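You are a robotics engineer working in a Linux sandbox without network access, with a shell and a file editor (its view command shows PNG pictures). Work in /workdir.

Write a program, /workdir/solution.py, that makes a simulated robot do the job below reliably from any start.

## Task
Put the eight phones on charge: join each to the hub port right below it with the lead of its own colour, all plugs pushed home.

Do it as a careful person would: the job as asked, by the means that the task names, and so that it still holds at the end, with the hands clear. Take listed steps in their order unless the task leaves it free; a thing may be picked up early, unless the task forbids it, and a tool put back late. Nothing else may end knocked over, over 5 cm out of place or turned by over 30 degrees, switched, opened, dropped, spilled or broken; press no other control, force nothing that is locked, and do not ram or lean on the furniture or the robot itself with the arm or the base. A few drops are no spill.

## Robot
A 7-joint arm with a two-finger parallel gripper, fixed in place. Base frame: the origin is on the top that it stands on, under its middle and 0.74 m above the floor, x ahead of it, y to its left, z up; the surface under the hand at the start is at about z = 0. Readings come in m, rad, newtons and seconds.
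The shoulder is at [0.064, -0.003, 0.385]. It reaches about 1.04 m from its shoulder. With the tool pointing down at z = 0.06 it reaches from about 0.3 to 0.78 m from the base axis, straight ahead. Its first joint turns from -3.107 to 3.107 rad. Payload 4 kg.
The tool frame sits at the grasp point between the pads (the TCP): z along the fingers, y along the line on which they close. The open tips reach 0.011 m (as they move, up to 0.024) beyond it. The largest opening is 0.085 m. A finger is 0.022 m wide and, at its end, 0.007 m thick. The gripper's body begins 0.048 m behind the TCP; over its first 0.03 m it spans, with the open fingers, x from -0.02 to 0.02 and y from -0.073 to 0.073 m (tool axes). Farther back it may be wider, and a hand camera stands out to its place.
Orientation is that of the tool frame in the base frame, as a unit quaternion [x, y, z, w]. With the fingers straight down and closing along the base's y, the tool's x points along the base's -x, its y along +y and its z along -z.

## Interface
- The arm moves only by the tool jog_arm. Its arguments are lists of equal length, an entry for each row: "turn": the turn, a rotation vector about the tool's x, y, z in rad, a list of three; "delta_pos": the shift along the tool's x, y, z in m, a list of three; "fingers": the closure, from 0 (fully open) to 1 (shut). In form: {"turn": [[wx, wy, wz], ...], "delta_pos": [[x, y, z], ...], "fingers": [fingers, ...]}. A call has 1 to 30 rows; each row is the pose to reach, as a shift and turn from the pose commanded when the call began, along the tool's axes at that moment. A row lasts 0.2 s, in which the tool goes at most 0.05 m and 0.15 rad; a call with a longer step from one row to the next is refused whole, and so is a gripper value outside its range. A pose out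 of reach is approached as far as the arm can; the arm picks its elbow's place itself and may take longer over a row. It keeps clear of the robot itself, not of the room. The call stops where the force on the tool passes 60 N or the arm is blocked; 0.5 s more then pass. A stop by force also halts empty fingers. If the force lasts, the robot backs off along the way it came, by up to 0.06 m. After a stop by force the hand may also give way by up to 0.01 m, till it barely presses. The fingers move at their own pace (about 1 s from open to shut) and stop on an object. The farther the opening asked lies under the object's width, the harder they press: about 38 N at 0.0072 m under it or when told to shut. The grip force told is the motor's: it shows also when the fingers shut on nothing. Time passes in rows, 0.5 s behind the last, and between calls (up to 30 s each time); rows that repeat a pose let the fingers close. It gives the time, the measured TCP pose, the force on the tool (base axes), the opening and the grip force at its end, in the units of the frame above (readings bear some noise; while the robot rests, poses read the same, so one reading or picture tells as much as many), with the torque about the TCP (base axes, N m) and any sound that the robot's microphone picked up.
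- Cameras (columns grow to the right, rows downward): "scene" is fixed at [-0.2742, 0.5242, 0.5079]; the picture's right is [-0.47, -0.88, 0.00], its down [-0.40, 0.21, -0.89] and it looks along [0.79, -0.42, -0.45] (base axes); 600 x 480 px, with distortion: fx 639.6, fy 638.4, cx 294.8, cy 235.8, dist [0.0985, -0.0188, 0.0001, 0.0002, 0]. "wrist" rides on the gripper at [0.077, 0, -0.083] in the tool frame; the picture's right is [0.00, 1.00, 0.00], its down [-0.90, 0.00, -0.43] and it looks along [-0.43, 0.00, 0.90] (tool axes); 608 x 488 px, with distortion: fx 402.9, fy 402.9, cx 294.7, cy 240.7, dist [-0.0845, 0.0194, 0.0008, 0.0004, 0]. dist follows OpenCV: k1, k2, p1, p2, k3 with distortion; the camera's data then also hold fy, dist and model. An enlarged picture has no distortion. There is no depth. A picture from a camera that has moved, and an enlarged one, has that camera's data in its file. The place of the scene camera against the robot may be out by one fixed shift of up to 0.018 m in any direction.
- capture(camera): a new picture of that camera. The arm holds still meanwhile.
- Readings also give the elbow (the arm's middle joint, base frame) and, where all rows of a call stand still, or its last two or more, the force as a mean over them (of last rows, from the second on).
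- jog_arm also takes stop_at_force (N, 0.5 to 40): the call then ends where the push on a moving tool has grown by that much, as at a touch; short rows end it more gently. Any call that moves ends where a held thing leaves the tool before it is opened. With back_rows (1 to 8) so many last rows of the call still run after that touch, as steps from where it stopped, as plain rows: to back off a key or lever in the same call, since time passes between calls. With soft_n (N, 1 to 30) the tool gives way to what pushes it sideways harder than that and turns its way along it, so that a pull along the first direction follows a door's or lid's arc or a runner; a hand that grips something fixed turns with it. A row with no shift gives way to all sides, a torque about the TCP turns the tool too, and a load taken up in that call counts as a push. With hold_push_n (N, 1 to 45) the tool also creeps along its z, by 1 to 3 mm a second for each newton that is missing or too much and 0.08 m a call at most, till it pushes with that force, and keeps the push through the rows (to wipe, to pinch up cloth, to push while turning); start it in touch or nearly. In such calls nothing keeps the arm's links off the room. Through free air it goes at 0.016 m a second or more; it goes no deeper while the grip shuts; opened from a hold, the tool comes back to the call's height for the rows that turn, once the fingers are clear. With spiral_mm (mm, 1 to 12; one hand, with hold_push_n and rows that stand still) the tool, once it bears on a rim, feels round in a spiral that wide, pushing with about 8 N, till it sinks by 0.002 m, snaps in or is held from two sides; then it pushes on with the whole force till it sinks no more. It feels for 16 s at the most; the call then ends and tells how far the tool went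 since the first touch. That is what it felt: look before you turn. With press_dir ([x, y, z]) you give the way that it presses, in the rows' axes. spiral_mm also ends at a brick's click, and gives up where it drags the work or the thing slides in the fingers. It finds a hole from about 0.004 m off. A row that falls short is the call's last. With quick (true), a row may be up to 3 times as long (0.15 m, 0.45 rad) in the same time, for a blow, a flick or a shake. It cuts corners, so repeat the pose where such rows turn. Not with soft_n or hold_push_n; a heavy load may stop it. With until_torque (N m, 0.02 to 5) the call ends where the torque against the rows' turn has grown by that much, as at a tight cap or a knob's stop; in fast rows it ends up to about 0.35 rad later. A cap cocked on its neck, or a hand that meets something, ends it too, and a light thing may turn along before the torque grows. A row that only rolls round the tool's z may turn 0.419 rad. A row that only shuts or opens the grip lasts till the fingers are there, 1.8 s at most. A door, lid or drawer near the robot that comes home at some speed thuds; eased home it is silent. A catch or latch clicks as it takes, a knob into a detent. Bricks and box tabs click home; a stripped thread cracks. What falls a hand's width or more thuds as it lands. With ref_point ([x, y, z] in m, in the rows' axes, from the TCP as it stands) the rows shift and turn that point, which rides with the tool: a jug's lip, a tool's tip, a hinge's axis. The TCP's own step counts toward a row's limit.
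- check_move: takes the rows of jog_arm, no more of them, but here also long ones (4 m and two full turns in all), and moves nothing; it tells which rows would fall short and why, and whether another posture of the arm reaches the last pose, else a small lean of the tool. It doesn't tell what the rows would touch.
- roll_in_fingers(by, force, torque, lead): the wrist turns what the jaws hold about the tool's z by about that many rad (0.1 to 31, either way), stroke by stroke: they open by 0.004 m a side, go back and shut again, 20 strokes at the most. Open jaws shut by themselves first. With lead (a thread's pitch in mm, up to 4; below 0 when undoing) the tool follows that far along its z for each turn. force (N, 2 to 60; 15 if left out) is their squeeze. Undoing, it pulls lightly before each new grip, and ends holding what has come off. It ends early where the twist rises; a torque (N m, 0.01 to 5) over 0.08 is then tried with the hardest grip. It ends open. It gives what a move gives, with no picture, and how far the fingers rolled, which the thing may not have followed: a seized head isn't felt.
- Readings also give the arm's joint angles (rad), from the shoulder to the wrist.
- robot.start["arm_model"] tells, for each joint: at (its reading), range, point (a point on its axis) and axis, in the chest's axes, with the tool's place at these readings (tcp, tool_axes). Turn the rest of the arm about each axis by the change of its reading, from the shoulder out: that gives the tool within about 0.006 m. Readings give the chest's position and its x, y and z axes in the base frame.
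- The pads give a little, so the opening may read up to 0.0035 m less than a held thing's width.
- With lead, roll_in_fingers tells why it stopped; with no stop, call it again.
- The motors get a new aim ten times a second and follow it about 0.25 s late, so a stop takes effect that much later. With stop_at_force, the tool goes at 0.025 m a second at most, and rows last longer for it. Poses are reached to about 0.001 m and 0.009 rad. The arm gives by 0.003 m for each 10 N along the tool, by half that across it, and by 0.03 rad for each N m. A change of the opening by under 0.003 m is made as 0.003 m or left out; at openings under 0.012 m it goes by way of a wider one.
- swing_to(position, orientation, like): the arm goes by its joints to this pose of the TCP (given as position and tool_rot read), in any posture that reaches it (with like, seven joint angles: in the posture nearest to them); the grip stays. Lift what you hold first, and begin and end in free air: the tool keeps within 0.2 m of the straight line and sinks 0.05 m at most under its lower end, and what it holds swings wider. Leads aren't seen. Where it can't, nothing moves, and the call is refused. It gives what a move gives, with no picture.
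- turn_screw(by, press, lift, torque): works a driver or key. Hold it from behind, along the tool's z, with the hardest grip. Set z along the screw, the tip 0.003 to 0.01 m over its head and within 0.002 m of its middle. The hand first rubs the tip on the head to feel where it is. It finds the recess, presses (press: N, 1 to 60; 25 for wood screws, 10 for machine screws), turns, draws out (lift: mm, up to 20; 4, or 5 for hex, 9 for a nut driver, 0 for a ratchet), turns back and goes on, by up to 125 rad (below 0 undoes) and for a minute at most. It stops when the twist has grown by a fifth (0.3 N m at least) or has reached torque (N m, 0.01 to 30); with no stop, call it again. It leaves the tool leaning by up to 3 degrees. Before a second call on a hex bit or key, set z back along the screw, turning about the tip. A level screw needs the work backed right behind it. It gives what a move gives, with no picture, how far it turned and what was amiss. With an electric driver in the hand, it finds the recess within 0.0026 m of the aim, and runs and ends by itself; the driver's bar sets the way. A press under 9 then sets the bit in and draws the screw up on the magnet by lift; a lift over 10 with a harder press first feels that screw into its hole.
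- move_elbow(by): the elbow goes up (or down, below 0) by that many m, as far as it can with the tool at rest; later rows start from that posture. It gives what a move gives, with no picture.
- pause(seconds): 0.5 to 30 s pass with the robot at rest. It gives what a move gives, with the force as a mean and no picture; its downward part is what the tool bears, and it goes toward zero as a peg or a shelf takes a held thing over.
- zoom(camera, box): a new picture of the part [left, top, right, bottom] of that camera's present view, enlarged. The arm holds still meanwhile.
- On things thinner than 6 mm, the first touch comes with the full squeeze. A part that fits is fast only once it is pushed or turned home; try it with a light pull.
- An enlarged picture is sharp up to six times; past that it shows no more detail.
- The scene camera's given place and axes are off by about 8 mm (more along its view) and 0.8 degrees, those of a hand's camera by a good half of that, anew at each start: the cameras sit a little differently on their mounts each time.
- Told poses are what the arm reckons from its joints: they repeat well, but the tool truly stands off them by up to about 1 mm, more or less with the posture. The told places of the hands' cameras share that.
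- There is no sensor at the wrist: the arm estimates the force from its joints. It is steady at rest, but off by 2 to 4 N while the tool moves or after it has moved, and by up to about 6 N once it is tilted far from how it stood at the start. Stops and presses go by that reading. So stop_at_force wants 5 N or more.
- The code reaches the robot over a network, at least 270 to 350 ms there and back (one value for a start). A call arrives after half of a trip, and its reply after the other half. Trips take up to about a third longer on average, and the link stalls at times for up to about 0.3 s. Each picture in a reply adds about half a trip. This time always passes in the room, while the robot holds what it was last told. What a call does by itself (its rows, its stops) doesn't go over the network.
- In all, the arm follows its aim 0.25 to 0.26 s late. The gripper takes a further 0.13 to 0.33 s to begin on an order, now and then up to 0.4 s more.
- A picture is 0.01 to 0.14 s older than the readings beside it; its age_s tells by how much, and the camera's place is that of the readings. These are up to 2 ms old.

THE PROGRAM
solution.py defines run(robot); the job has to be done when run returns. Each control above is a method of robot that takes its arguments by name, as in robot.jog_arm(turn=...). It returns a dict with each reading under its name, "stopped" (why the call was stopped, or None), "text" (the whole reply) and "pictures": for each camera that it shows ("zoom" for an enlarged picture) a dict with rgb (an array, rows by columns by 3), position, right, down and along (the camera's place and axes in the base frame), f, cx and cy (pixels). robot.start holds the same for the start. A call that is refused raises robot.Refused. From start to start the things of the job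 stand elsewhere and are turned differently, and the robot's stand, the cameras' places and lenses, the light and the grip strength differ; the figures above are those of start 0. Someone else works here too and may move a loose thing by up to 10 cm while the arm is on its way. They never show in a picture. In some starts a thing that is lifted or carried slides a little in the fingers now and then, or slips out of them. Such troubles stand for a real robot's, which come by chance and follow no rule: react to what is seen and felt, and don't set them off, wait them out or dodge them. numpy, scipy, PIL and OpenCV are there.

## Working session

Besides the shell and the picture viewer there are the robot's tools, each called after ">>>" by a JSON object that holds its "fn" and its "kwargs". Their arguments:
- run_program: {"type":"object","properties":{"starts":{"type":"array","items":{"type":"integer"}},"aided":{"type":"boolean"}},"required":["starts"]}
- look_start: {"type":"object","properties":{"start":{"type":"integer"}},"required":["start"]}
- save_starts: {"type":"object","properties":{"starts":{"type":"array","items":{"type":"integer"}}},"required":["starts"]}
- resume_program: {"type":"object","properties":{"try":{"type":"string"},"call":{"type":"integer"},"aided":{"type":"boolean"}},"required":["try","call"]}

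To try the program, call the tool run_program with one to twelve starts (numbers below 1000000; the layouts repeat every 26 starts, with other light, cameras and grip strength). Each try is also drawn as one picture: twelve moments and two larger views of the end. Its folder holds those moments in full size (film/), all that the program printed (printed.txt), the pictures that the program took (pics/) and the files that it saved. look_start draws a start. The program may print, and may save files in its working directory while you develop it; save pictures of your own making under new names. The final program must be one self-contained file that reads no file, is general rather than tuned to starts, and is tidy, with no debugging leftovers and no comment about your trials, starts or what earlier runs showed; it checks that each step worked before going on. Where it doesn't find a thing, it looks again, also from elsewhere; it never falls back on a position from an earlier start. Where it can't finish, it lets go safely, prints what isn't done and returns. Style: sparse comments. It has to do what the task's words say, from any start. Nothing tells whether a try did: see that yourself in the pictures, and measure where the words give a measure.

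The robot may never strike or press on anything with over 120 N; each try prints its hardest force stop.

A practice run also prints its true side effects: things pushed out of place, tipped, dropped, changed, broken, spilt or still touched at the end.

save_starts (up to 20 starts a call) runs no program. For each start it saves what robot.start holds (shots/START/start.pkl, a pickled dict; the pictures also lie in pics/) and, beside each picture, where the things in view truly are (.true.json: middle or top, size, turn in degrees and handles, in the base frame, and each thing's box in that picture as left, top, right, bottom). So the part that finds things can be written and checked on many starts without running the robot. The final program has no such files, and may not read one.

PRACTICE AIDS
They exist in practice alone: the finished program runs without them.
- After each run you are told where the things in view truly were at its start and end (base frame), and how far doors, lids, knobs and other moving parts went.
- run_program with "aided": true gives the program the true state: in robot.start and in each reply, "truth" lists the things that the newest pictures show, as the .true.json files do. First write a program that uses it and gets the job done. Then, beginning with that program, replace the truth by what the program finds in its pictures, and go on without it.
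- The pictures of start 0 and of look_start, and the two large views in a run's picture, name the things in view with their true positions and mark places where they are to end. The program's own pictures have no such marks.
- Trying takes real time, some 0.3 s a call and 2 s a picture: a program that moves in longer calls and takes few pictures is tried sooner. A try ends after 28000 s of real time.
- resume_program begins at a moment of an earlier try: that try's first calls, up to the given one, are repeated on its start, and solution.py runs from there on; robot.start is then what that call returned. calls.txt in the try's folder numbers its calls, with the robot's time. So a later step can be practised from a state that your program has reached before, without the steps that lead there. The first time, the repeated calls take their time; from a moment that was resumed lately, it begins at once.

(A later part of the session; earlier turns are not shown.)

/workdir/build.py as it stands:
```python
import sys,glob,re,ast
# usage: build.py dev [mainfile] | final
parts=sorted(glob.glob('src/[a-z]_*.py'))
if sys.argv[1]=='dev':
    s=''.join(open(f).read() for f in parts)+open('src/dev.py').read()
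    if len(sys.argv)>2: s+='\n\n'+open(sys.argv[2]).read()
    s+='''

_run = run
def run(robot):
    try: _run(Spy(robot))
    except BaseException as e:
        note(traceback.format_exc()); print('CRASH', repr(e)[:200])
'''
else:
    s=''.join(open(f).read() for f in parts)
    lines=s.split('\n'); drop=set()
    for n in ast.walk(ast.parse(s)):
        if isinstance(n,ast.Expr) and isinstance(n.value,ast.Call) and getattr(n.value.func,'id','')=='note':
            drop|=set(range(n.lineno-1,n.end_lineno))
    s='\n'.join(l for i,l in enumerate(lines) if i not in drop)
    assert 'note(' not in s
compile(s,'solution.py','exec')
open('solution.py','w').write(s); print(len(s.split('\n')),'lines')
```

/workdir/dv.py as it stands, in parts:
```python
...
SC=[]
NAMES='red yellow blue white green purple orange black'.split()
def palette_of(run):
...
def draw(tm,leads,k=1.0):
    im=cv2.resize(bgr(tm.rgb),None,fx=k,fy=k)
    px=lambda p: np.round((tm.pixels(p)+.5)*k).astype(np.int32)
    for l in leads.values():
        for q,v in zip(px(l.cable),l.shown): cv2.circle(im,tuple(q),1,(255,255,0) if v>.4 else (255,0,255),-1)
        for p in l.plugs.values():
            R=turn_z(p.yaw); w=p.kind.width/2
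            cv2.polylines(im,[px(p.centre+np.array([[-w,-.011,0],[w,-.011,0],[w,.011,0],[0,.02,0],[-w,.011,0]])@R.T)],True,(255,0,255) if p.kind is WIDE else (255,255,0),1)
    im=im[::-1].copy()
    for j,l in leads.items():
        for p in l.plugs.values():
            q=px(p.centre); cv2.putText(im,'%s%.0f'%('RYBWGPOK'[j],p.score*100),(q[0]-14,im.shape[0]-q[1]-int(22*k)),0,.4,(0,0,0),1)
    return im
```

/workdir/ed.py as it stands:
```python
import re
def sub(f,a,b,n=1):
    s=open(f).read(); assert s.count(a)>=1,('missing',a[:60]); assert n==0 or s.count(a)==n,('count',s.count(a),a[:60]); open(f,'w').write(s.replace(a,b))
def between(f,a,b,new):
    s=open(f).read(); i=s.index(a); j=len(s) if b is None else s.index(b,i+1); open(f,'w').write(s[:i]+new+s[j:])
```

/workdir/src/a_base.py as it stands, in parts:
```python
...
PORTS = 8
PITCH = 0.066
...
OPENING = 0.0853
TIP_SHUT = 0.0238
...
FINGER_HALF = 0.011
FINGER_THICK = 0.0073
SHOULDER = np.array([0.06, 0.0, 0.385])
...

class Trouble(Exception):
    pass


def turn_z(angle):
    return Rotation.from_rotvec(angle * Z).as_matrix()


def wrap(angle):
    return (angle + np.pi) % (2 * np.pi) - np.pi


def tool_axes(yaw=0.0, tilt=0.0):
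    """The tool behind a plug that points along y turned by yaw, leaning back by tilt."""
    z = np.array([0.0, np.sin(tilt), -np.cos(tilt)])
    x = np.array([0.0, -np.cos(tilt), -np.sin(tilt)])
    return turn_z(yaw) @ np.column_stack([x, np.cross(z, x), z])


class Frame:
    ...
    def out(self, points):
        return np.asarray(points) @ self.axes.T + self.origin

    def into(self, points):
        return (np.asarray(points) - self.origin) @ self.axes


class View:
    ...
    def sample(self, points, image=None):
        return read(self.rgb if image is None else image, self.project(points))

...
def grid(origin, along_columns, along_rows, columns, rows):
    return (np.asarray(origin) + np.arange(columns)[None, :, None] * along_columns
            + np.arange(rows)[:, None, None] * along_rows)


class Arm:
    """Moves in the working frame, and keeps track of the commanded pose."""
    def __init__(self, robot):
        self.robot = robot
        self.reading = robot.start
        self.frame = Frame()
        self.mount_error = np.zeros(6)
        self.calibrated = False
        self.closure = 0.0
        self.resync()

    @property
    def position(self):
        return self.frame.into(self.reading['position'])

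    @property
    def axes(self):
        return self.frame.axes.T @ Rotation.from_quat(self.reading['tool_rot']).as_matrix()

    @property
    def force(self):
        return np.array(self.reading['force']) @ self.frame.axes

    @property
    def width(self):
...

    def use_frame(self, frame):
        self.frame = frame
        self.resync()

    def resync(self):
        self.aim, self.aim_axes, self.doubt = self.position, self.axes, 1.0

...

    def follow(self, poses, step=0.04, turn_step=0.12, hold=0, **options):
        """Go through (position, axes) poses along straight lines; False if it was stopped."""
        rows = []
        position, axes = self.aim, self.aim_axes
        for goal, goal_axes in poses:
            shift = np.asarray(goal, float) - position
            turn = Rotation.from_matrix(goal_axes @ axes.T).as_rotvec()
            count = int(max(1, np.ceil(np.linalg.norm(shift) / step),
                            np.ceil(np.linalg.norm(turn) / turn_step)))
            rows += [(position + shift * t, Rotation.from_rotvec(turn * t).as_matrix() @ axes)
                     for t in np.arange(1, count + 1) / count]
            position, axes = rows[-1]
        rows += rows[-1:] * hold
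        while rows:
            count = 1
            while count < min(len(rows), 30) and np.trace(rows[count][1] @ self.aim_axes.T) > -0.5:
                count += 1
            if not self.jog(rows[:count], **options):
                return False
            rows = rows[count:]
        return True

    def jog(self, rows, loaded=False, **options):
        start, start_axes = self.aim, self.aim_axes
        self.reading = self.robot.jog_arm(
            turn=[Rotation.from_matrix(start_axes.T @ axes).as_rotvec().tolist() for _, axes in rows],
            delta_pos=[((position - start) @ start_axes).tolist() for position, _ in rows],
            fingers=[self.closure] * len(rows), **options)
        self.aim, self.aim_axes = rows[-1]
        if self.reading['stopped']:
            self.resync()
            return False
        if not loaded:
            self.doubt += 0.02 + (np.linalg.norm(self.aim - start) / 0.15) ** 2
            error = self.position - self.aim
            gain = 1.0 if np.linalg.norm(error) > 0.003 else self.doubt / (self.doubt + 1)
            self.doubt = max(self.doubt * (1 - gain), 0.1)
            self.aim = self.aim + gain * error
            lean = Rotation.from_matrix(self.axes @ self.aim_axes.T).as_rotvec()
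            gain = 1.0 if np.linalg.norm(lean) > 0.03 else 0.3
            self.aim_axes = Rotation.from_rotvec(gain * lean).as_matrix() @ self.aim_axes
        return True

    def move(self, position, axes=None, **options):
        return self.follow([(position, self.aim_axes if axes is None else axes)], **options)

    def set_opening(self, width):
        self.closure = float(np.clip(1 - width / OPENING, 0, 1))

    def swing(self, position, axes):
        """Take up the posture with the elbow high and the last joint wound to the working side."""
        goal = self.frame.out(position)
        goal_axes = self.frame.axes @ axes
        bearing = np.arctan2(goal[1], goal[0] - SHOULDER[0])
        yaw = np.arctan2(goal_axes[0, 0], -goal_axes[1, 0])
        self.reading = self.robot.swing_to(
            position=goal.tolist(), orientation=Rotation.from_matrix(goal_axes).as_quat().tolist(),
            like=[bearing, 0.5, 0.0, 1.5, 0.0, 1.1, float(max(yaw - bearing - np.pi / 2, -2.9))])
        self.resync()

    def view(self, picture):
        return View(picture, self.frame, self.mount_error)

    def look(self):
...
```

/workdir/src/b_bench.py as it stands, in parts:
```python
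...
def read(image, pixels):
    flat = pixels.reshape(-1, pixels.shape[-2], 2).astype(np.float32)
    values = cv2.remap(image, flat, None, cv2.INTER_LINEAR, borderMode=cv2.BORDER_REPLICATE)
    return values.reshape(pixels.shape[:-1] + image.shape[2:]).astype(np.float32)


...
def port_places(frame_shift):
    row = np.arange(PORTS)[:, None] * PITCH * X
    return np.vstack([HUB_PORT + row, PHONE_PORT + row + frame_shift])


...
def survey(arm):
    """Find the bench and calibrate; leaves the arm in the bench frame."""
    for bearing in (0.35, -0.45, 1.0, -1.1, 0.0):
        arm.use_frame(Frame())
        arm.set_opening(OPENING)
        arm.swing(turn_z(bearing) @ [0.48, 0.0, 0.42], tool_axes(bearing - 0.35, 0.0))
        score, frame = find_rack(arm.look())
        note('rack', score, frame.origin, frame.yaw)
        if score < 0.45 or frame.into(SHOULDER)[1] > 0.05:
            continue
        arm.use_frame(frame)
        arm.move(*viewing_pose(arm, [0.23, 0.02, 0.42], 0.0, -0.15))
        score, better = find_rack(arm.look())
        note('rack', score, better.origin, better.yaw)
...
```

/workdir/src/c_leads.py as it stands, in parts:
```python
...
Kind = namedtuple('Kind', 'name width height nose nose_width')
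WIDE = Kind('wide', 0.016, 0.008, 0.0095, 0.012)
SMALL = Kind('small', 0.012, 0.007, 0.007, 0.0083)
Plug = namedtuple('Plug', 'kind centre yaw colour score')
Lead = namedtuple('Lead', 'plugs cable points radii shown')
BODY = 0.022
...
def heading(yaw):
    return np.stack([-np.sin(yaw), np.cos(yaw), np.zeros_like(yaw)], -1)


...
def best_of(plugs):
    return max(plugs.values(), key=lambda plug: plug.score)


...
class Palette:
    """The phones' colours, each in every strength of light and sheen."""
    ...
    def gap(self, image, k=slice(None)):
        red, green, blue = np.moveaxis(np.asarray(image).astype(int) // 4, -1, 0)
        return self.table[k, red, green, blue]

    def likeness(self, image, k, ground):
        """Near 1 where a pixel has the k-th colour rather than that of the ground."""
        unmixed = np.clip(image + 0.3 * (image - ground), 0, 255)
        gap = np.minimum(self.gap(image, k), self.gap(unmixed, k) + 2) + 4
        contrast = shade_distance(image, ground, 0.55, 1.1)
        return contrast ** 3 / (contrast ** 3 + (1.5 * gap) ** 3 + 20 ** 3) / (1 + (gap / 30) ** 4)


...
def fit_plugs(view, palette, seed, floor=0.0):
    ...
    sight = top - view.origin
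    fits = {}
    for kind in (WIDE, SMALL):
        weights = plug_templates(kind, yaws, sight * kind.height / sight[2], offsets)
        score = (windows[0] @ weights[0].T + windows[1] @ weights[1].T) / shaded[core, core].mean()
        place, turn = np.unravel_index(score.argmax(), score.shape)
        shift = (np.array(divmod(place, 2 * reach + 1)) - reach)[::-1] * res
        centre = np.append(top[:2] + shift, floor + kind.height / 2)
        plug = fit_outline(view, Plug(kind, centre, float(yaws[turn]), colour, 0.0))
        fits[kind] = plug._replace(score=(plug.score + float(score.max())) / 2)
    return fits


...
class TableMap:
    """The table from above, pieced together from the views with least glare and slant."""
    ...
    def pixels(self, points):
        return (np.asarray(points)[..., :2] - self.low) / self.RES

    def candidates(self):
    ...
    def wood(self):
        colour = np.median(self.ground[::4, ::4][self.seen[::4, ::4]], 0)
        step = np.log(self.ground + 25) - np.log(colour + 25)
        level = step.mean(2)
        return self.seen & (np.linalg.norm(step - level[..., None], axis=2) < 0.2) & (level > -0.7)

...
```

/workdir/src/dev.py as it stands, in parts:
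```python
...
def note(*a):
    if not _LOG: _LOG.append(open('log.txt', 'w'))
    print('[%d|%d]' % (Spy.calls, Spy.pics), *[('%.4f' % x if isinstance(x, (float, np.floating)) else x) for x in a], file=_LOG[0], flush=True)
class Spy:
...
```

```bash
cd /workdir
python3 - <<'E'
from ed import *
f='src/a_base.py'
sub(f,'''class Trouble(Exception):
    pass
''','''class Trouble(Exception):
    """The job cannot go on."""


class Setback(Exception):
    """A step has failed, and may be tried again."""
''')
sub(f,'''        self.closure = 0.0
        self.resync()
''','''        self.closure = 0.0
        self.yaw = 0.0
        self.resync()
''')
sub(f,'''    def follow(self, poses,''','''    def leaning(self, position, axes):
        """The axes, leant toward or from the shoulder as far as the reach demands."""
        outward = (position - self.frame.into(SHOULDER)) * [1, 1, 0]
        pivot = np.cross(outward, Z) / np.linalg.norm(outward) * np.sign(np.linalg.norm(outward) - 0.5)
        for angle in np.arange(0, 0.8, 0.01):
            leant = Rotation.from_rotvec(angle * pivot).as_matrix() @ axes
            if self.stretch(position, leant) < -0.002:
                break
        return leant

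    def wound(self, yaw, position):
        """The yaw, counted the way round that the last joint can turn."""
        outward = position - self.frame.into(SHOULDER)
        least = np.arctan2(outward[1], outward[0]) - np.pi / 2 - 0.4
        return least + (yaw - least) % (2 * np.pi)

    def travel(self, *poses, step=0.04, **options):
        """Go through (position, yaw, tilt) poses, where a stop is a setback."""
        path, last = [], np.r_[self.aim, self.yaw, self.tilt]
        for position, yaw, tilt in poses:
            goal = np.r_[position, yaw, tilt]
            count = max(np.linalg.norm((goal - last)[:3]) / step, np.linalg.norm((goal - last)[3:]) / 0.11)
            path += [(state[:3], self.leaning(state[:3], tool_axes(*state[3:])))
                     for state in np.linspace(last, goal, int(count) + 2)[1:]]
            last = goal
        if not self.follow(path, **options):
            raise Setback(self.reading['stopped'])

    def follow(self, poses,''')
sub(f,'''    @property
    def force(self):''','''    @property
    def tilt(self):
        return float(np.arcsin(self.axes[:, 2] @ turn_z(self.yaw) @ Y))

    @property
    def force(self):''')
sub(f,'''        self.aim, self.aim_axes = rows[-1]
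''','''        self.aim, self.aim_axes = rows[-1]
        self.yaw += wrap(np.arctan2(-self.axes[1, 1], -self.axes[0, 1]) - self.yaw)
''')
between(f,'    def swing(','    def view(','''    def swing(self, position, yaw, tilt):
        """Take up the posture with the elbow high and the last joint wound to the working side."""
        goal = self.frame.out(position)
        bearing = np.arctan2(goal[1], goal[0] - SHOULDER[0])
        self.reading = self.robot.swing_to(
            position=goal.tolist(),
            orientation=Rotation.from_matrix(self.frame.axes @ tool_axes(yaw, tilt)).as_quat().tolist(),
            like=[bearing, 0.5, 0.0, 1.5, 0.0, 1.1, max(yaw + self.frame.yaw - bearing - np.pi / 2, -2.9)])
        self.yaw = yaw
        self.resync()

''')
sub(f,'''    def use_frame(self, frame):
        self.frame = frame
''','''    def use_frame(self, frame):
        self.yaw += self.frame.yaw - frame.yaw
        self.frame = frame
''')
sub('src/b_bench.py','tool_axes(bearing - 0.35, 0.0))','bearing - 0.35, 0.0)')
f='src/c_leads.py'
sub(f,"Plug = namedtuple('Plug', 'kind centre yaw colour score')","CORD = Kind('cable', 0.004, 0.004, 0.0, 0.0)\nPlug = namedtuple('Plug', 'kind centre yaw colour score', defaults=(0.0, None, 0.0))")
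sub(f,"Plug(kind, centre, float(yaws[turn]), colour, 0.0)","Plug(kind, centre, float(yaws[turn]), colour)")
open(f,'a').write('''

def find_plug(view, palette, k, kind, near, radius):
    """The plug of the k-th colour and of that kind on the table near a place, or None."""
    found = []
    for fit in TableMap([view], palette, near[:2] - radius - 0.04, near[:2] + radius + 0.04).candidates():
        plug, gaps = fit[kind], palette.gap(fit[kind].colour)
        distance = np.linalg.norm((plug.centre - near)[:2])
        if distance < radius and plug.centre[1] < -0.012 and gaps[k] < gaps.min() + 6 and plug.score > 0.56:
            found.append(plug._replace(score=2 * plug.score - best_of(fit).score - distance / 2))
    return max(found, key=lambda plug: plug.score, default=None)


def find_cord(view, palette, k, cord):
    """The stretch of cable of the k-th colour nearest to the expected one, or None."""
    shifts, turns = np.mgrid[-0.012:0.012:25j, -0.5:0.5:11j].reshape(2, -1)
    centres = cord.centre + np.outer(shifts, heading(cord.yaw + np.pi / 2))
    along, across = np.mgrid[-0.01:0.01:9j, -0.005:0.005:3j][..., None]
    yaws = (cord.yaw + turns)[:, None, None]
    colours = view.sample(centres[:, None, None] + along * heading(yaws) + across * heading(yaws + np.pi / 2))
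    score = palette.likeness(colours, k, np.median(colours, (0, 1, 2))).mean(1) @ [-0.5, 1, -0.5]
    best = (score - 10 * np.abs(shifts)).argmax()
    return Plug(CORD, centres[best], cord.yaw + turns[best]) if score[best] > 0.25 else None
''')
E
cat > src/d_hand.py <<'E'


# Taking, laying down and plugging in

HANG = 0.222
SLACK = 0.007
TILTS = np.arange(-0.5, 0.66, 0.05)


def seat(kind, port):
    return Plug(kind, port - BODY / 2 * Y)


def grip_point(plug, tilt):
    """Where the TCP stands when the very tips of the pads hold the plug by its sides."""
    tip = [0, 0.004 * np.sin(tilt) - 0.003, 0.001 + FINGER_HALF * abs(np.sin(tilt)) - plug.kind.height / 2]
    return plug.centre + turn_z(plug.yaw) @ (tip - TIP_SHUT * tool_axes(0, tilt)[:, 2])


def meets_hub(plug, tilt):
    """Whether the hand would touch the hub or the rack while it grips the plug."""
    half = plug.kind.width / 2 + SLACK / 2
    outline = np.array([[x * depth, y * width, z] for x in (-1, 1) for y in (-1, 1) for depth, width, z in (
        (0.011, half + 0.008, 0.024), (0.011, half + 0.012, 0.004), (0.012, half + 0.018, -0.012),
        (0.015, half + 0.036, -0.025), (0.02, 0.06, -0.048), (0.035, 0.068, -0.08))])
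    _, y, z = (grip_point(plug, tilt) + outline @ tool_axes(plug.yaw, tilt).T).T
    return bool((((y > -0.001) & (z < 0.056)) | ((y > 0.0535) & (z < 0.1))).any())


def best_tilt(arm, *plugs):
    """The most comfortable tilt at which the hand can hold every one of these, or None."""
    costs = {}
    for tilt in TILTS:
        stretch = max(arm.stretch(grip_point(plug, tilt), tool_axes(plug.yaw, tilt)) for plug in plugs)
        if stretch < -0.003 and not any(meets_hub(plug, tilt) for plug in plugs):
            costs[tilt] = abs(tilt - 0.15) + 8 * max(stretch + 0.025, 0)
    return min(costs, key=costs.get, default=None)


class Hand:
    def __init__(self, arm, palette):
        self.arm, self.palette = arm, palette
        self.held, self.tilt = None, 0.0

    def pose(self, centre, yaw=0.0):
        """The tool's pose that puts the held thing there."""
        return grip_point(Plug(self.held, centre, yaw), self.tilt), self.arm.wound(yaw, centre), self.tilt

    def rise(self, height, **options):
        arm = self.arm
        if arm.aim[2] < height - 0.005:
            arm.travel((np.append(arm.aim[:2], height), arm.yaw, arm.tilt), **options)

    def hover(self, plug, tilt):
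        """Stand over a plug, so that the camera sees it from behind."""
        arm = self.arm
        yaw = arm.wound(plug.yaw, plug.centre)
        spot = plug.centre + 0.11 * Z + (0.018 - 0.07 * tilt) * heading(yaw)
        if np.linalg.norm((arm.aim - spot)[:2]) > 0.06 or abs(arm.yaw - yaw) > 0.6:
            self.rise(0.15)
            arm.travel((spot + 0.04 * Z, yaw, tilt), (spot, yaw, tilt))
        else:
            arm.travel((spot, yaw, tilt))

    def take(self, k, plug, goals=(), drift=0.008):
        """Look closely at a plug or cable on the table and grip it, with a tilt that suits the goals."""
        arm = self.arm
        arm.set_opening(0.04)
        for _ in range(3):
            tilt = best_tilt(arm, plug, *goals)
            if tilt is None:
                raise Setback('out of reach')
            self.hover(plug, tilt)
            view = arm.look()
            seen = (find_cord(view, self.palette, k, plug) if plug.kind is CORD
                    else find_plug(view, self.palette, k, plug.kind, plug.centre, drift + 0.004))
            note('close', plug.kind.name, plug.centre, plug.yaw, tilt, seen and (seen.centre - plug.centre, round(seen.yaw, 2), round(seen.score, 2)), check(arm, k, seen))
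            if seen is None:
                raise Setback('no longer there')
            settled = np.linalg.norm(seen.centre - plug.centre) < 0.008 and abs(wrap(seen.yaw - plug.yaw)) < 0.3
            plug, tilt = seen, best_tilt(arm, seen, *goals)
            if settled and tilt is not None:
                return self.grip(plug, tilt)
        raise Setback('not at rest')

    def grip(self, plug, tilt):
        arm = self.arm
        point, yaw = grip_point(plug, tilt), arm.wound(plug.yaw, plug.centre)
        arm.set_opening(max(plug.kind.width + SLACK, 0.013))
        arm.travel((point + 0.06 * Z, yaw, tilt), (point + 0.018 * Z, yaw, tilt), step=0.02)
        arm.travel((point, yaw, tilt), step=0.005, stop_at_force=12)
        if np.linalg.norm(arm.position - point) > 0.003:
            raise Setback('the hand did not get there')
        arm.set_opening(0)
        arm.move(arm.aim, hold=3, loaded=True)
        note('grip', plug.kind.name, arm.width, arm.force, (arm.position - point) * 1000, np.round(arm.reading['joint angles'], 1))
        if arm.width < 0.001:
            raise Setback('nothing in the fingers')
        self.held, self.tilt = plug.kind, tilt
        return plug

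    def holds_squarely(self):
        return abs(self.arm.width - self.held.width) < 0.0012

    def release(self):
        arm = self.arm
        self.held = None
        arm.set_opening(max(arm.width + SLACK, 0.013))
        arm.move(arm.aim, hold=3, loaded=True)
        arm.resync()
        arm.travel((arm.aim + 0.03 * Z, arm.yaw, arm.tilt),
                   (np.append(arm.aim[:2], max(arm.aim[2] + 0.04, 0.13)), arm.yaw, arm.tilt), step=0.02)

    def carry(self, centre, yaw, hang):
        """Lift the lead until it hangs free, and bring it over a place, well back from the hub."""
        arm = self.arm
        self.rise(hang + 0.05, step=0.025)
        goal, yaw, tilt = self.pose(np.append(centre[:2], hang + 0.03), yaw)
        back = [np.array([x, min(y, -0.13), z]) for x, y, z in (arm.aim, goal)]
        arm.travel((back[0], arm.yaw, tilt), (back[1], yaw, tilt), (goal, yaw, tilt), step=0.03)

    def lay(self, centre, yaw, aside=0.0):
        """Lay a lead that is held by one end down as a U, and bring that end to the centre."""
        spot = Frame(centre * [1, 1, 0], yaw)
        self.carry(spot.out([aside, 0, 0]), yaw, HANG)
        path = ([aside, 0, 0.192], [aside, -0.03, 0.172], [aside, -0.11, 0.102], [aside, -0.09, 0.052],
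                [0, 0, max(centre[2], 0.02)])
        self.arm.travel(*[self.pose(spot.out(point), yaw) for point in path], step=0.015)

    def lay_by_bend(self, centre, yaw):
        """Lay a lead that is held by its middle down as a U, with the wide plug at the centre."""
        spot = Frame(centre * [1, 1, 0], yaw)
        self.carry(spot.out([0.017, 0, 0]), yaw - np.pi / 2, 0.14)
        path = ([0.017, 0, 0.14], [0.017, -0.04, 0.115], [0.017, -0.1, 0.06], [0.017, -0.12, 0.02])
        self.arm.travel(*[self.pose(spot.out(point), yaw - np.pi / 2) for point in path], step=0.015)

    def set_down(self):
        arm = self.arm
        height = grip_point(Plug(self.held, self.held.height / 2 * Z), self.tilt)[2] + 0.001
        arm.move(np.append(arm.aim[:2], height), step=0.006, stop_at_force=8, loaded=True)
        self.release()

    def push(self, home):
        """Push the held plug straight at its port. Returns how far from home it has stopped."""
        arm = self.arm
        start = home - (self.held.nose + 0.003) * Y
        arm.travel((start, 0.0, self.tilt), step=0.006, hold=1)
        arm.travel((start, 0.0, self.tilt), hold=1)
        note('before', check(arm, None, Plug(self.held, arm.position - grip_point(Plug(self.held, np.zeros(3)), self.tilt)), look=True))
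        rest, snapped = arm.force, False
        for depth in (-0.002, 0.002, 0.0055, 0.009, 0.012, 0.015):
            if not arm.move(home + depth * Y, step=0.003, hold=1, loaded=True):
                raise Setback(arm.reading['stopped'])
            snapped |= 'snap' in arm.reading['text']
            push, short = (rest - arm.force)[1], (home - arm.position)[1]
            note('  push', depth, round(push, 1), round(short * 1000, 1), snapped)
            if push > (15 if snapped or short > self.held.nose - 0.002 else 22):
                break
        arm.move(arm.aim + (arm.force - rest) * [0.0003, 0.0005, 0.0003], hold=1, loaded=True)
        return 0.0 if snapped else short

    def insert(self, port):
        """Plug in the held plug; after a miss, feel for the port above and below."""
        home = grip_point(seat(self.held, port), self.tilt)
        for offset in (0.0, 0.0025, -0.0025):
            if self.push(home + offset * Z) < 0.0015:
                return True
            self.arm.move(home + offset * Z - (self.held.nose + 0.006) * Y, step=0.004, loaded=True)
        return False
E
cat > src/e_job.py <<'E'


# The job

SCANS = (
    [(x, y, 0.25) for x, y in ((0.12, -0.37), (0.06, -0.22), (0.24, -0.22), (0.42, -0.22), (0.37, -0.37))],
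    [(x, y, 0.19) for y, way in ((-0.4, -1), (-0.27, 1), (-0.14, -1)) for x in (0.02, 0.17, 0.32, 0.47)[::way]],
)


def in_zone(points, k):
    """Which points lie where the k-th lead is laid while it is plugged in."""
    return (np.abs(points[..., 0] - k * PITCH - 0.04) < 0.07) & (points[..., 1] > -0.185)


def touching(one, other):
    gaps = np.linalg.norm(one.points[:, None] - other.points, axis=2) - one.radii[:, None] - other.radii
    return np.nonzero(gaps < -0.001)


def covers(one, other):
    mine, theirs = touching(one, other)
    return len(mine) > 0 and one.shown[mine].mean() > other.shown[theirs].mean()


def finger_room(plug, leads):
    """The room left between the opened fingers and whatever lies beside the plug or cable."""
    points = np.vstack([lead.points for lead in leads.values()])
    radii = np.concatenate([lead.radii for lead in leads.values()])
    across, along = np.abs((points - plug.centre[:2]) @ turn_z(plug.yaw)[:2, :2] + [0, 0.003]).T
    beside = across > 0.004
    outer = max(plug.kind.width + SLACK, 0.013) / 2 + FINGER_THICK
    gaps = np.hypot(np.maximum(across - outer, 0), np.maximum(along - FINGER_HALF, 0)) - radii
    return gaps[beside].min()


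def turned_over(lead):
    """Whether the cable bends to the wrong side on its way from the wide plug to the small one."""
    steps = np.diff(lead.cable, axis=0)
    return wrap(np.diff(np.arctan2(steps[:, 1], steps[:, 0]))).sum() < -0.5


def cord_at(lead, index, backward=False):
    way = (lead.cable[index + 2] - lead.cable[index - 2]) * (-1 if backward else 1)
    return Plug(CORD, np.append(lead.cable[index, :2], 0.002), np.arctan2(-way[0], way[1]))


class Job:
    def __init__(self, arm):
        self.arm = arm
        phone_ports, colours = survey(arm)
        self.ports = {WIDE: port_places(0)[:PORTS], SMALL: phone_ports}
        self.palette = Palette(colours)
        self.hand = Hand(arm, self.palette)
        self.seated = set()

    def scan(self):
        """Map the table, from more places if a loose lead does not show whole."""
        arm = self.arm
        loose = [k for k in range(PORTS) if not {(k, WIDE), (k, SMALL)} & self.seated]
        self.hand.rise(0.22)
        arm.set_opening(OPENING)
        views, leads = [], {}
        for places in SCANS:
            for place in places:
                if not views:
                    arm.swing(place, 0.0, 0.15)
                arm.travel((place, 0.0, 0.15))
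                views.append(arm.look())
            table = TableMap(views, self.palette)
            for k, lead in table.leads().items():
                if k in loose and (k not in leads or len(leads[k].plugs) < max(len(lead.plugs), 2)):
                    leads[k] = lead
            note('scan', {k: len(lead.plugs) for k, lead in leads.items()}, picture(table, leads))
            if all(k in leads and len(leads[k].plugs) == 2 for k in loose):
                break
        return table, leads

    def free_spot(self, k, now, table, leads):
        """Where the k-th lead can wait for its turn: its wide plug on bare table, within reach."""
        taken = (~table.wood()).astype(np.uint8)
        for j, lead in leads.items():
            for pixel, radius in zip(table.pixels(lead.points), lead.radii):
                if j != k:
                    cv2.circle(taken, pixel.astype(int), int(radius / table.RES) + 2, 1, -1)
        room = cv2.distanceTransform(1 - taken, cv2.DIST_L2, 3) * table.RES
        shape = grid([-0.015, -0.14, 0], 0.015 * X, 0.016 * Y, 6, 11).reshape(-1, 3)
        spots = []
        for yaw in (0.0, np.pi / 2):
            for centre in grid([0.06, -0.42, 0.004], 0.02 * X, 0.02 * Y, 22, 13).reshape(-1, 3):
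                points = centre + shape @ turn_z(yaw).T
                crowding = np.maximum(1 - read(room, table.pixels(points)) / 0.025, 0) ** 2
                in_the_way = sum(in_zone(points, j).any() for j in range(now, k + 1))
                spots.append((crowding.mean() + in_the_way + 0.01 * yaw + 0.02 * abs(centre[0] - 0.25),
                              Plug(WIDE, centre, yaw)))
        goal = seat(WIDE, self.ports[WIDE][k])
        return next(spot for _, spot in sorted(spots, key=lambda s: s[0])
                    if best_tilt(self.arm, spot, goal) is not None)

    def park(self, k, now, table, leads):
        """Move a lead to a free spot by whichever part of it can be gripped, and lay it as a U."""
        lead, hand = leads[k], self.hand
        middle = len(lead.cable) // 2
        holds = [(plug, 0.0, 0.0 if plug.kind is WIDE else 0.3) for plug in lead.plugs.values()]
        holds += [(cord_at(lead, i, True), 0.0, 0.5) for i in range(3, 9)]
        holds += [(cord_at(lead, middle + i), 1.0, 0.7 + 0.03 * abs(i) - 2 * turned_over(lead)) for i in range(-7, 8)]
        holds = [(cost + 300 * max(0.003 - finger_room(plug, leads), 0), plug, by_bend)
                 for plug, by_bend, cost in holds if best_tilt(self.arm, plug) is not None]
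        if not holds:
            raise Setback('out of reach')
        _, plug, by_bend = min(holds, key=lambda hold: hold[0])
        spot = self.free_spot(k, now, table, leads)
        note('park', k, plug.kind.name, by_bend, spot.centre, spot.yaw)
        hand.take(k, plug)
        self.put_aside(spot, by_bend)

    def put_aside(self, spot, by_bend=False):
        hand = self.hand
        if by_bend:
            hand.lay_by_bend(spot.centre, spot.yaw)
        else:
            shift = {WIDE: [0, 0, 0], SMALL: [0.04, 0, 0], CORD: [0, -0.03, 0]}[hand.held]
            hand.lay(spot.centre + turn_z(spot.yaw) @ shift, spot.yaw)
        hand.set_down()

    def start_lead(self, k):
        """Clear the way for the k-th lead, or else plug it into the hub."""
        table, leads = self.scan()
        if k not in leads:
            raise Setback('its lead is not to be seen')
        first = next((j for j in leads if j != k and in_zone(leads[j].points, k).any()), k)
        for _ in leads:
            first = next((j for j in leads if j != first and covers(leads[j], leads[first])), first)
        plug, goal = leads[k].plugs.get(WIDE), seat(WIDE, self.ports[WIDE][k])
        if (first != k or plug is None or turned_over(leads[k]) or finger_room(plug, leads) < 0.001
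                or best_tilt(self.arm, plug, goal) is None):
            return self.park(first, k, table, leads)
        self.hand.take(k, plug, [goal])
        self.hand.lay(goal.centre - 0.024 * Y, 0.0, 0.03)
        self.plug_in(k)

    def plug_in(self, k):
        """Insert the held plug; if it will not go in, put it down in front of the hub."""
        hand, kind = self.hand, self.hand.held
        if hand.holds_squarely() and hand.insert(self.ports[kind][k]):
            self.seated.add((k, kind))
            return hand.release()
        place = np.array([k * PITCH + (0.045 if kind is SMALL else 0), -0.055, 0.025])
        self.arm.travel(hand.pose(np.append(place[:2], self.ports[kind][k][2])), hand.pose(place), step=0.015)
        hand.set_down()
        raise Setback('the plug did not go in')

    def plug_from_table(self, k, kind):
        """Find a plug that lies in front of the hub, and bring it to its port."""
        arm, hand = self.arm, self.hand
        near = np.array([k * PITCH + 0.04, -0.07, 0.0])
        arm.set_opening(OPENING)
        for offset, yaw in (([0, -0.04, 0.15], 0.0), ([0.03, -0.1, 0.17], 0.2), ([-0.03, 0.0, 0.14], -0.2)):
            arm.travel((near + offset, yaw, 0.1))
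            plug = find_plug(arm.look(), self.palette, k, kind, near, 0.11)
            if plug:
                break
        else:
            raise Setback('its plug is not to be seen')
        goal = seat(kind, self.ports[kind][k])
        plug = hand.take(k, plug, [goal], drift=0.03)
        front = goal.centre - 0.03 * Y + 0.003 * Z
        arm.travel(hand.pose(plug.centre + 0.025 * Z - 0.005 * Y, plug.yaw),
                   hand.pose(np.append(plug.centre[:2] - [0.01, 0.005], front[2]), plug.yaw / 2),
                   hand.pose(front), step=0.015)
        self.plug_in(k)

    def connect(self, k):
        for _ in range(12):
            try:
                if (k, WIDE) not in self.seated:
                    self.start_lead(k)
                elif (k, SMALL) not in self.seated:
                    self.plug_from_table(k, SMALL)
                else:
                    return
            except Setback as setback:
                note('SETBACK', k, setback)
                self.hand.release()


def run(robot):
    arm = Arm(robot)
    job = Job(arm)
    for k in range(PORTS):
        note('=== port', k, arm.reading['clock'])
        job.connect(k)
        arm.set_opening(OPENING)
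        arm.travel(([k * PITCH, 0.0, 0.16], 0.0, 0.3))
        arm.look()
    job.hand.rise(0.25)
    print(sorted((k, kind.name) for k, kind in job.seated if kind is SMALL))
E
cat >> src/dev.py <<'E'
NAMES = 'red yellow blue white green purple orange black'.split()
def check(arm, k, plug, look=False):
    """error of a plug estimate against the truth, plug axes, mm"""
    if look: arm.look()
    if plug is None or not Spy.truth or plug.kind is CORD: return ''
    ts = [t for t in Spy.truth if t['name'].startswith(plug.kind.name) and (k is None or NAMES[k] in t['name'])]
    if not ts: return 'no truth'
    t = min(ts, key=lambda t: np.linalg.norm(arm.frame.into(t['centre']) - plug.centre))
    yaw = wrap(np.radians(t['yaw']) - arm.frame.yaw)
    e = (arm.frame.into(t['centre']) - plug.centre) @ turn_z(plug.yaw) - (0.001 * Y if plug.kind is WIDE else 0)
    return 'TRUE%s dyaw %.0f tilt %s' % (np.round(e * 1000, 1), np.degrees(wrap(yaw - plug.yaw)), t['tilt'])
def picture(tm, leads, k=1.0):
    im = np.clip(tm.rgb, 0, 255).astype(np.uint8)[:, :, ::-1].copy()
    px = lambda p: np.round((tm.pixels(p) + .5) * k).astype(np.int32)
    for l in leads.values():
        for q, v in zip(px(l.cable), l.shown): cv2.circle(im, tuple(q), 1, (255, 255, 0) if v > .4 else (255, 0, 255), -1)
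        for p in l.plugs.values():
            R = turn_z(p.yaw); w = p.kind.width / 2
            cv2.polylines(im, [px(p.centre + np.array([[-w, -.011, 0], [w, -.011, 0], [w, .011, 0], [0, .02, 0], [-w, .011, 0]]) @ R.T)], True, (255, 0, 255) if p.kind is WIDE else (255, 255, 0), 1)
    im = im[::-1].copy()
    for j, l in leads.items():
        for p in l.plugs.values():
            q = px(p.centre); cv2.putText(im, '%s%.0f' % ('RYBWGPOK'[j], p.score * 100), (q[0] - 14, im.shape[0] - q[1] - int(22 * k)), 0, .4, (0, 0, 0), 1)
    cv2.imwrite('map%03d.jpg' % Spy.pics, im); return 'map%03d' % Spy.pics
E
python3 build.py dev
```

```text
1204 lines
```

>>> {"fn": "run_program", "kwargs": {"starts": [0], "aided": true}}

```text
start 0: the program ran to its end; ended at 2682 s after 1604 calls; force stops 0; side effects: none; picture: runs/022_start0/film.png
truly, at the start (base frame, m): red charging lead middle [0.296, 0.216, 0.002]; wide red plug middle [0.287, 0.287, 0.004], turned -6.0 degrees; small red plug middle [0.321, 0.282, 0.004], turned -6.0 degrees; yellow charging lead middle [0.517, 0.221, 0.002]; wide yellow plug middle [0.5, 0.291, 0.004], turned 0.0 degrees; small yellow plug middle [0.534, 0.29, 0.004], turned 0.0 degrees; blue charging lead middle [0.253, 0.135, 0.002]; wide blue plug middle [0.225, 0.202, 0.004], turned 9.0 degrees; small blue plug middle [0.259, 0.206, 0.004], turned 9.0 degrees; white charging lead middle [0.376, 0.222, 0.002]; wide white plug middle [0.359, 0.292, 0.004], turned 0.0 degrees; small white plug middle [0.393, 0.291, 0.004], turned 0.0 degrees; green charging lead middle [0.621, 0.154, 0.003]; wide green plug middle [0.639, 0.225, 0.004], turned -28.0 degrees; small green plug middle [0.668, 0.207, 0.004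], turned -28.0 degrees; purple charging lead middle [0.675, 0.236, 0.002]
truly, at the end (base frame, m): red charging lead middle [0.269, 0.311, 0.052]; wide red plug middle [0.247, 0.342, 0.032], turned 0.0 degrees; small red plug middle [0.247, 0.395, 0.079], turned 0.0 degrees; yellow charging lead middle [0.334, 0.317, 0.042]; wide yellow plug middle [0.313, 0.342, 0.032], turned 0.0 degrees; small yellow plug middle [0.313, 0.395, 0.079], turned 0.0 degrees; blue charging lead middle [0.396, 0.314, 0.043]; wide blue plug middle [0.376, 0.336, 0.033], turned -9.0 degrees; small blue plug middle [0.379, 0.395, 0.079], turned 0.0 degrees; white charging lead middle [0.447, 0.304, 0.053]; wide white plug middle [0.433, 0.328, 0.009], turned 140.0 degrees; small white plug middle [0.446, 0.395, 0.079], turned 0.0 degrees; green charging lead middle [0.534, 0.32, 0.044]; wide green plug middle [0.511, 0.342, 0.032], turned 0.0 degrees; small green plug middle [0.511, 0.395, 0.079], turned 0.0 degrees; purple charging lead middle [0.598, 0.326, 0.013]
solution.py:579: RuntimeWarning: invalid value encountered in divide
  return weight / weight.sum(1, keepdims=True)
CRASH ValueError('matrix contains invalid numeric entries')
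```

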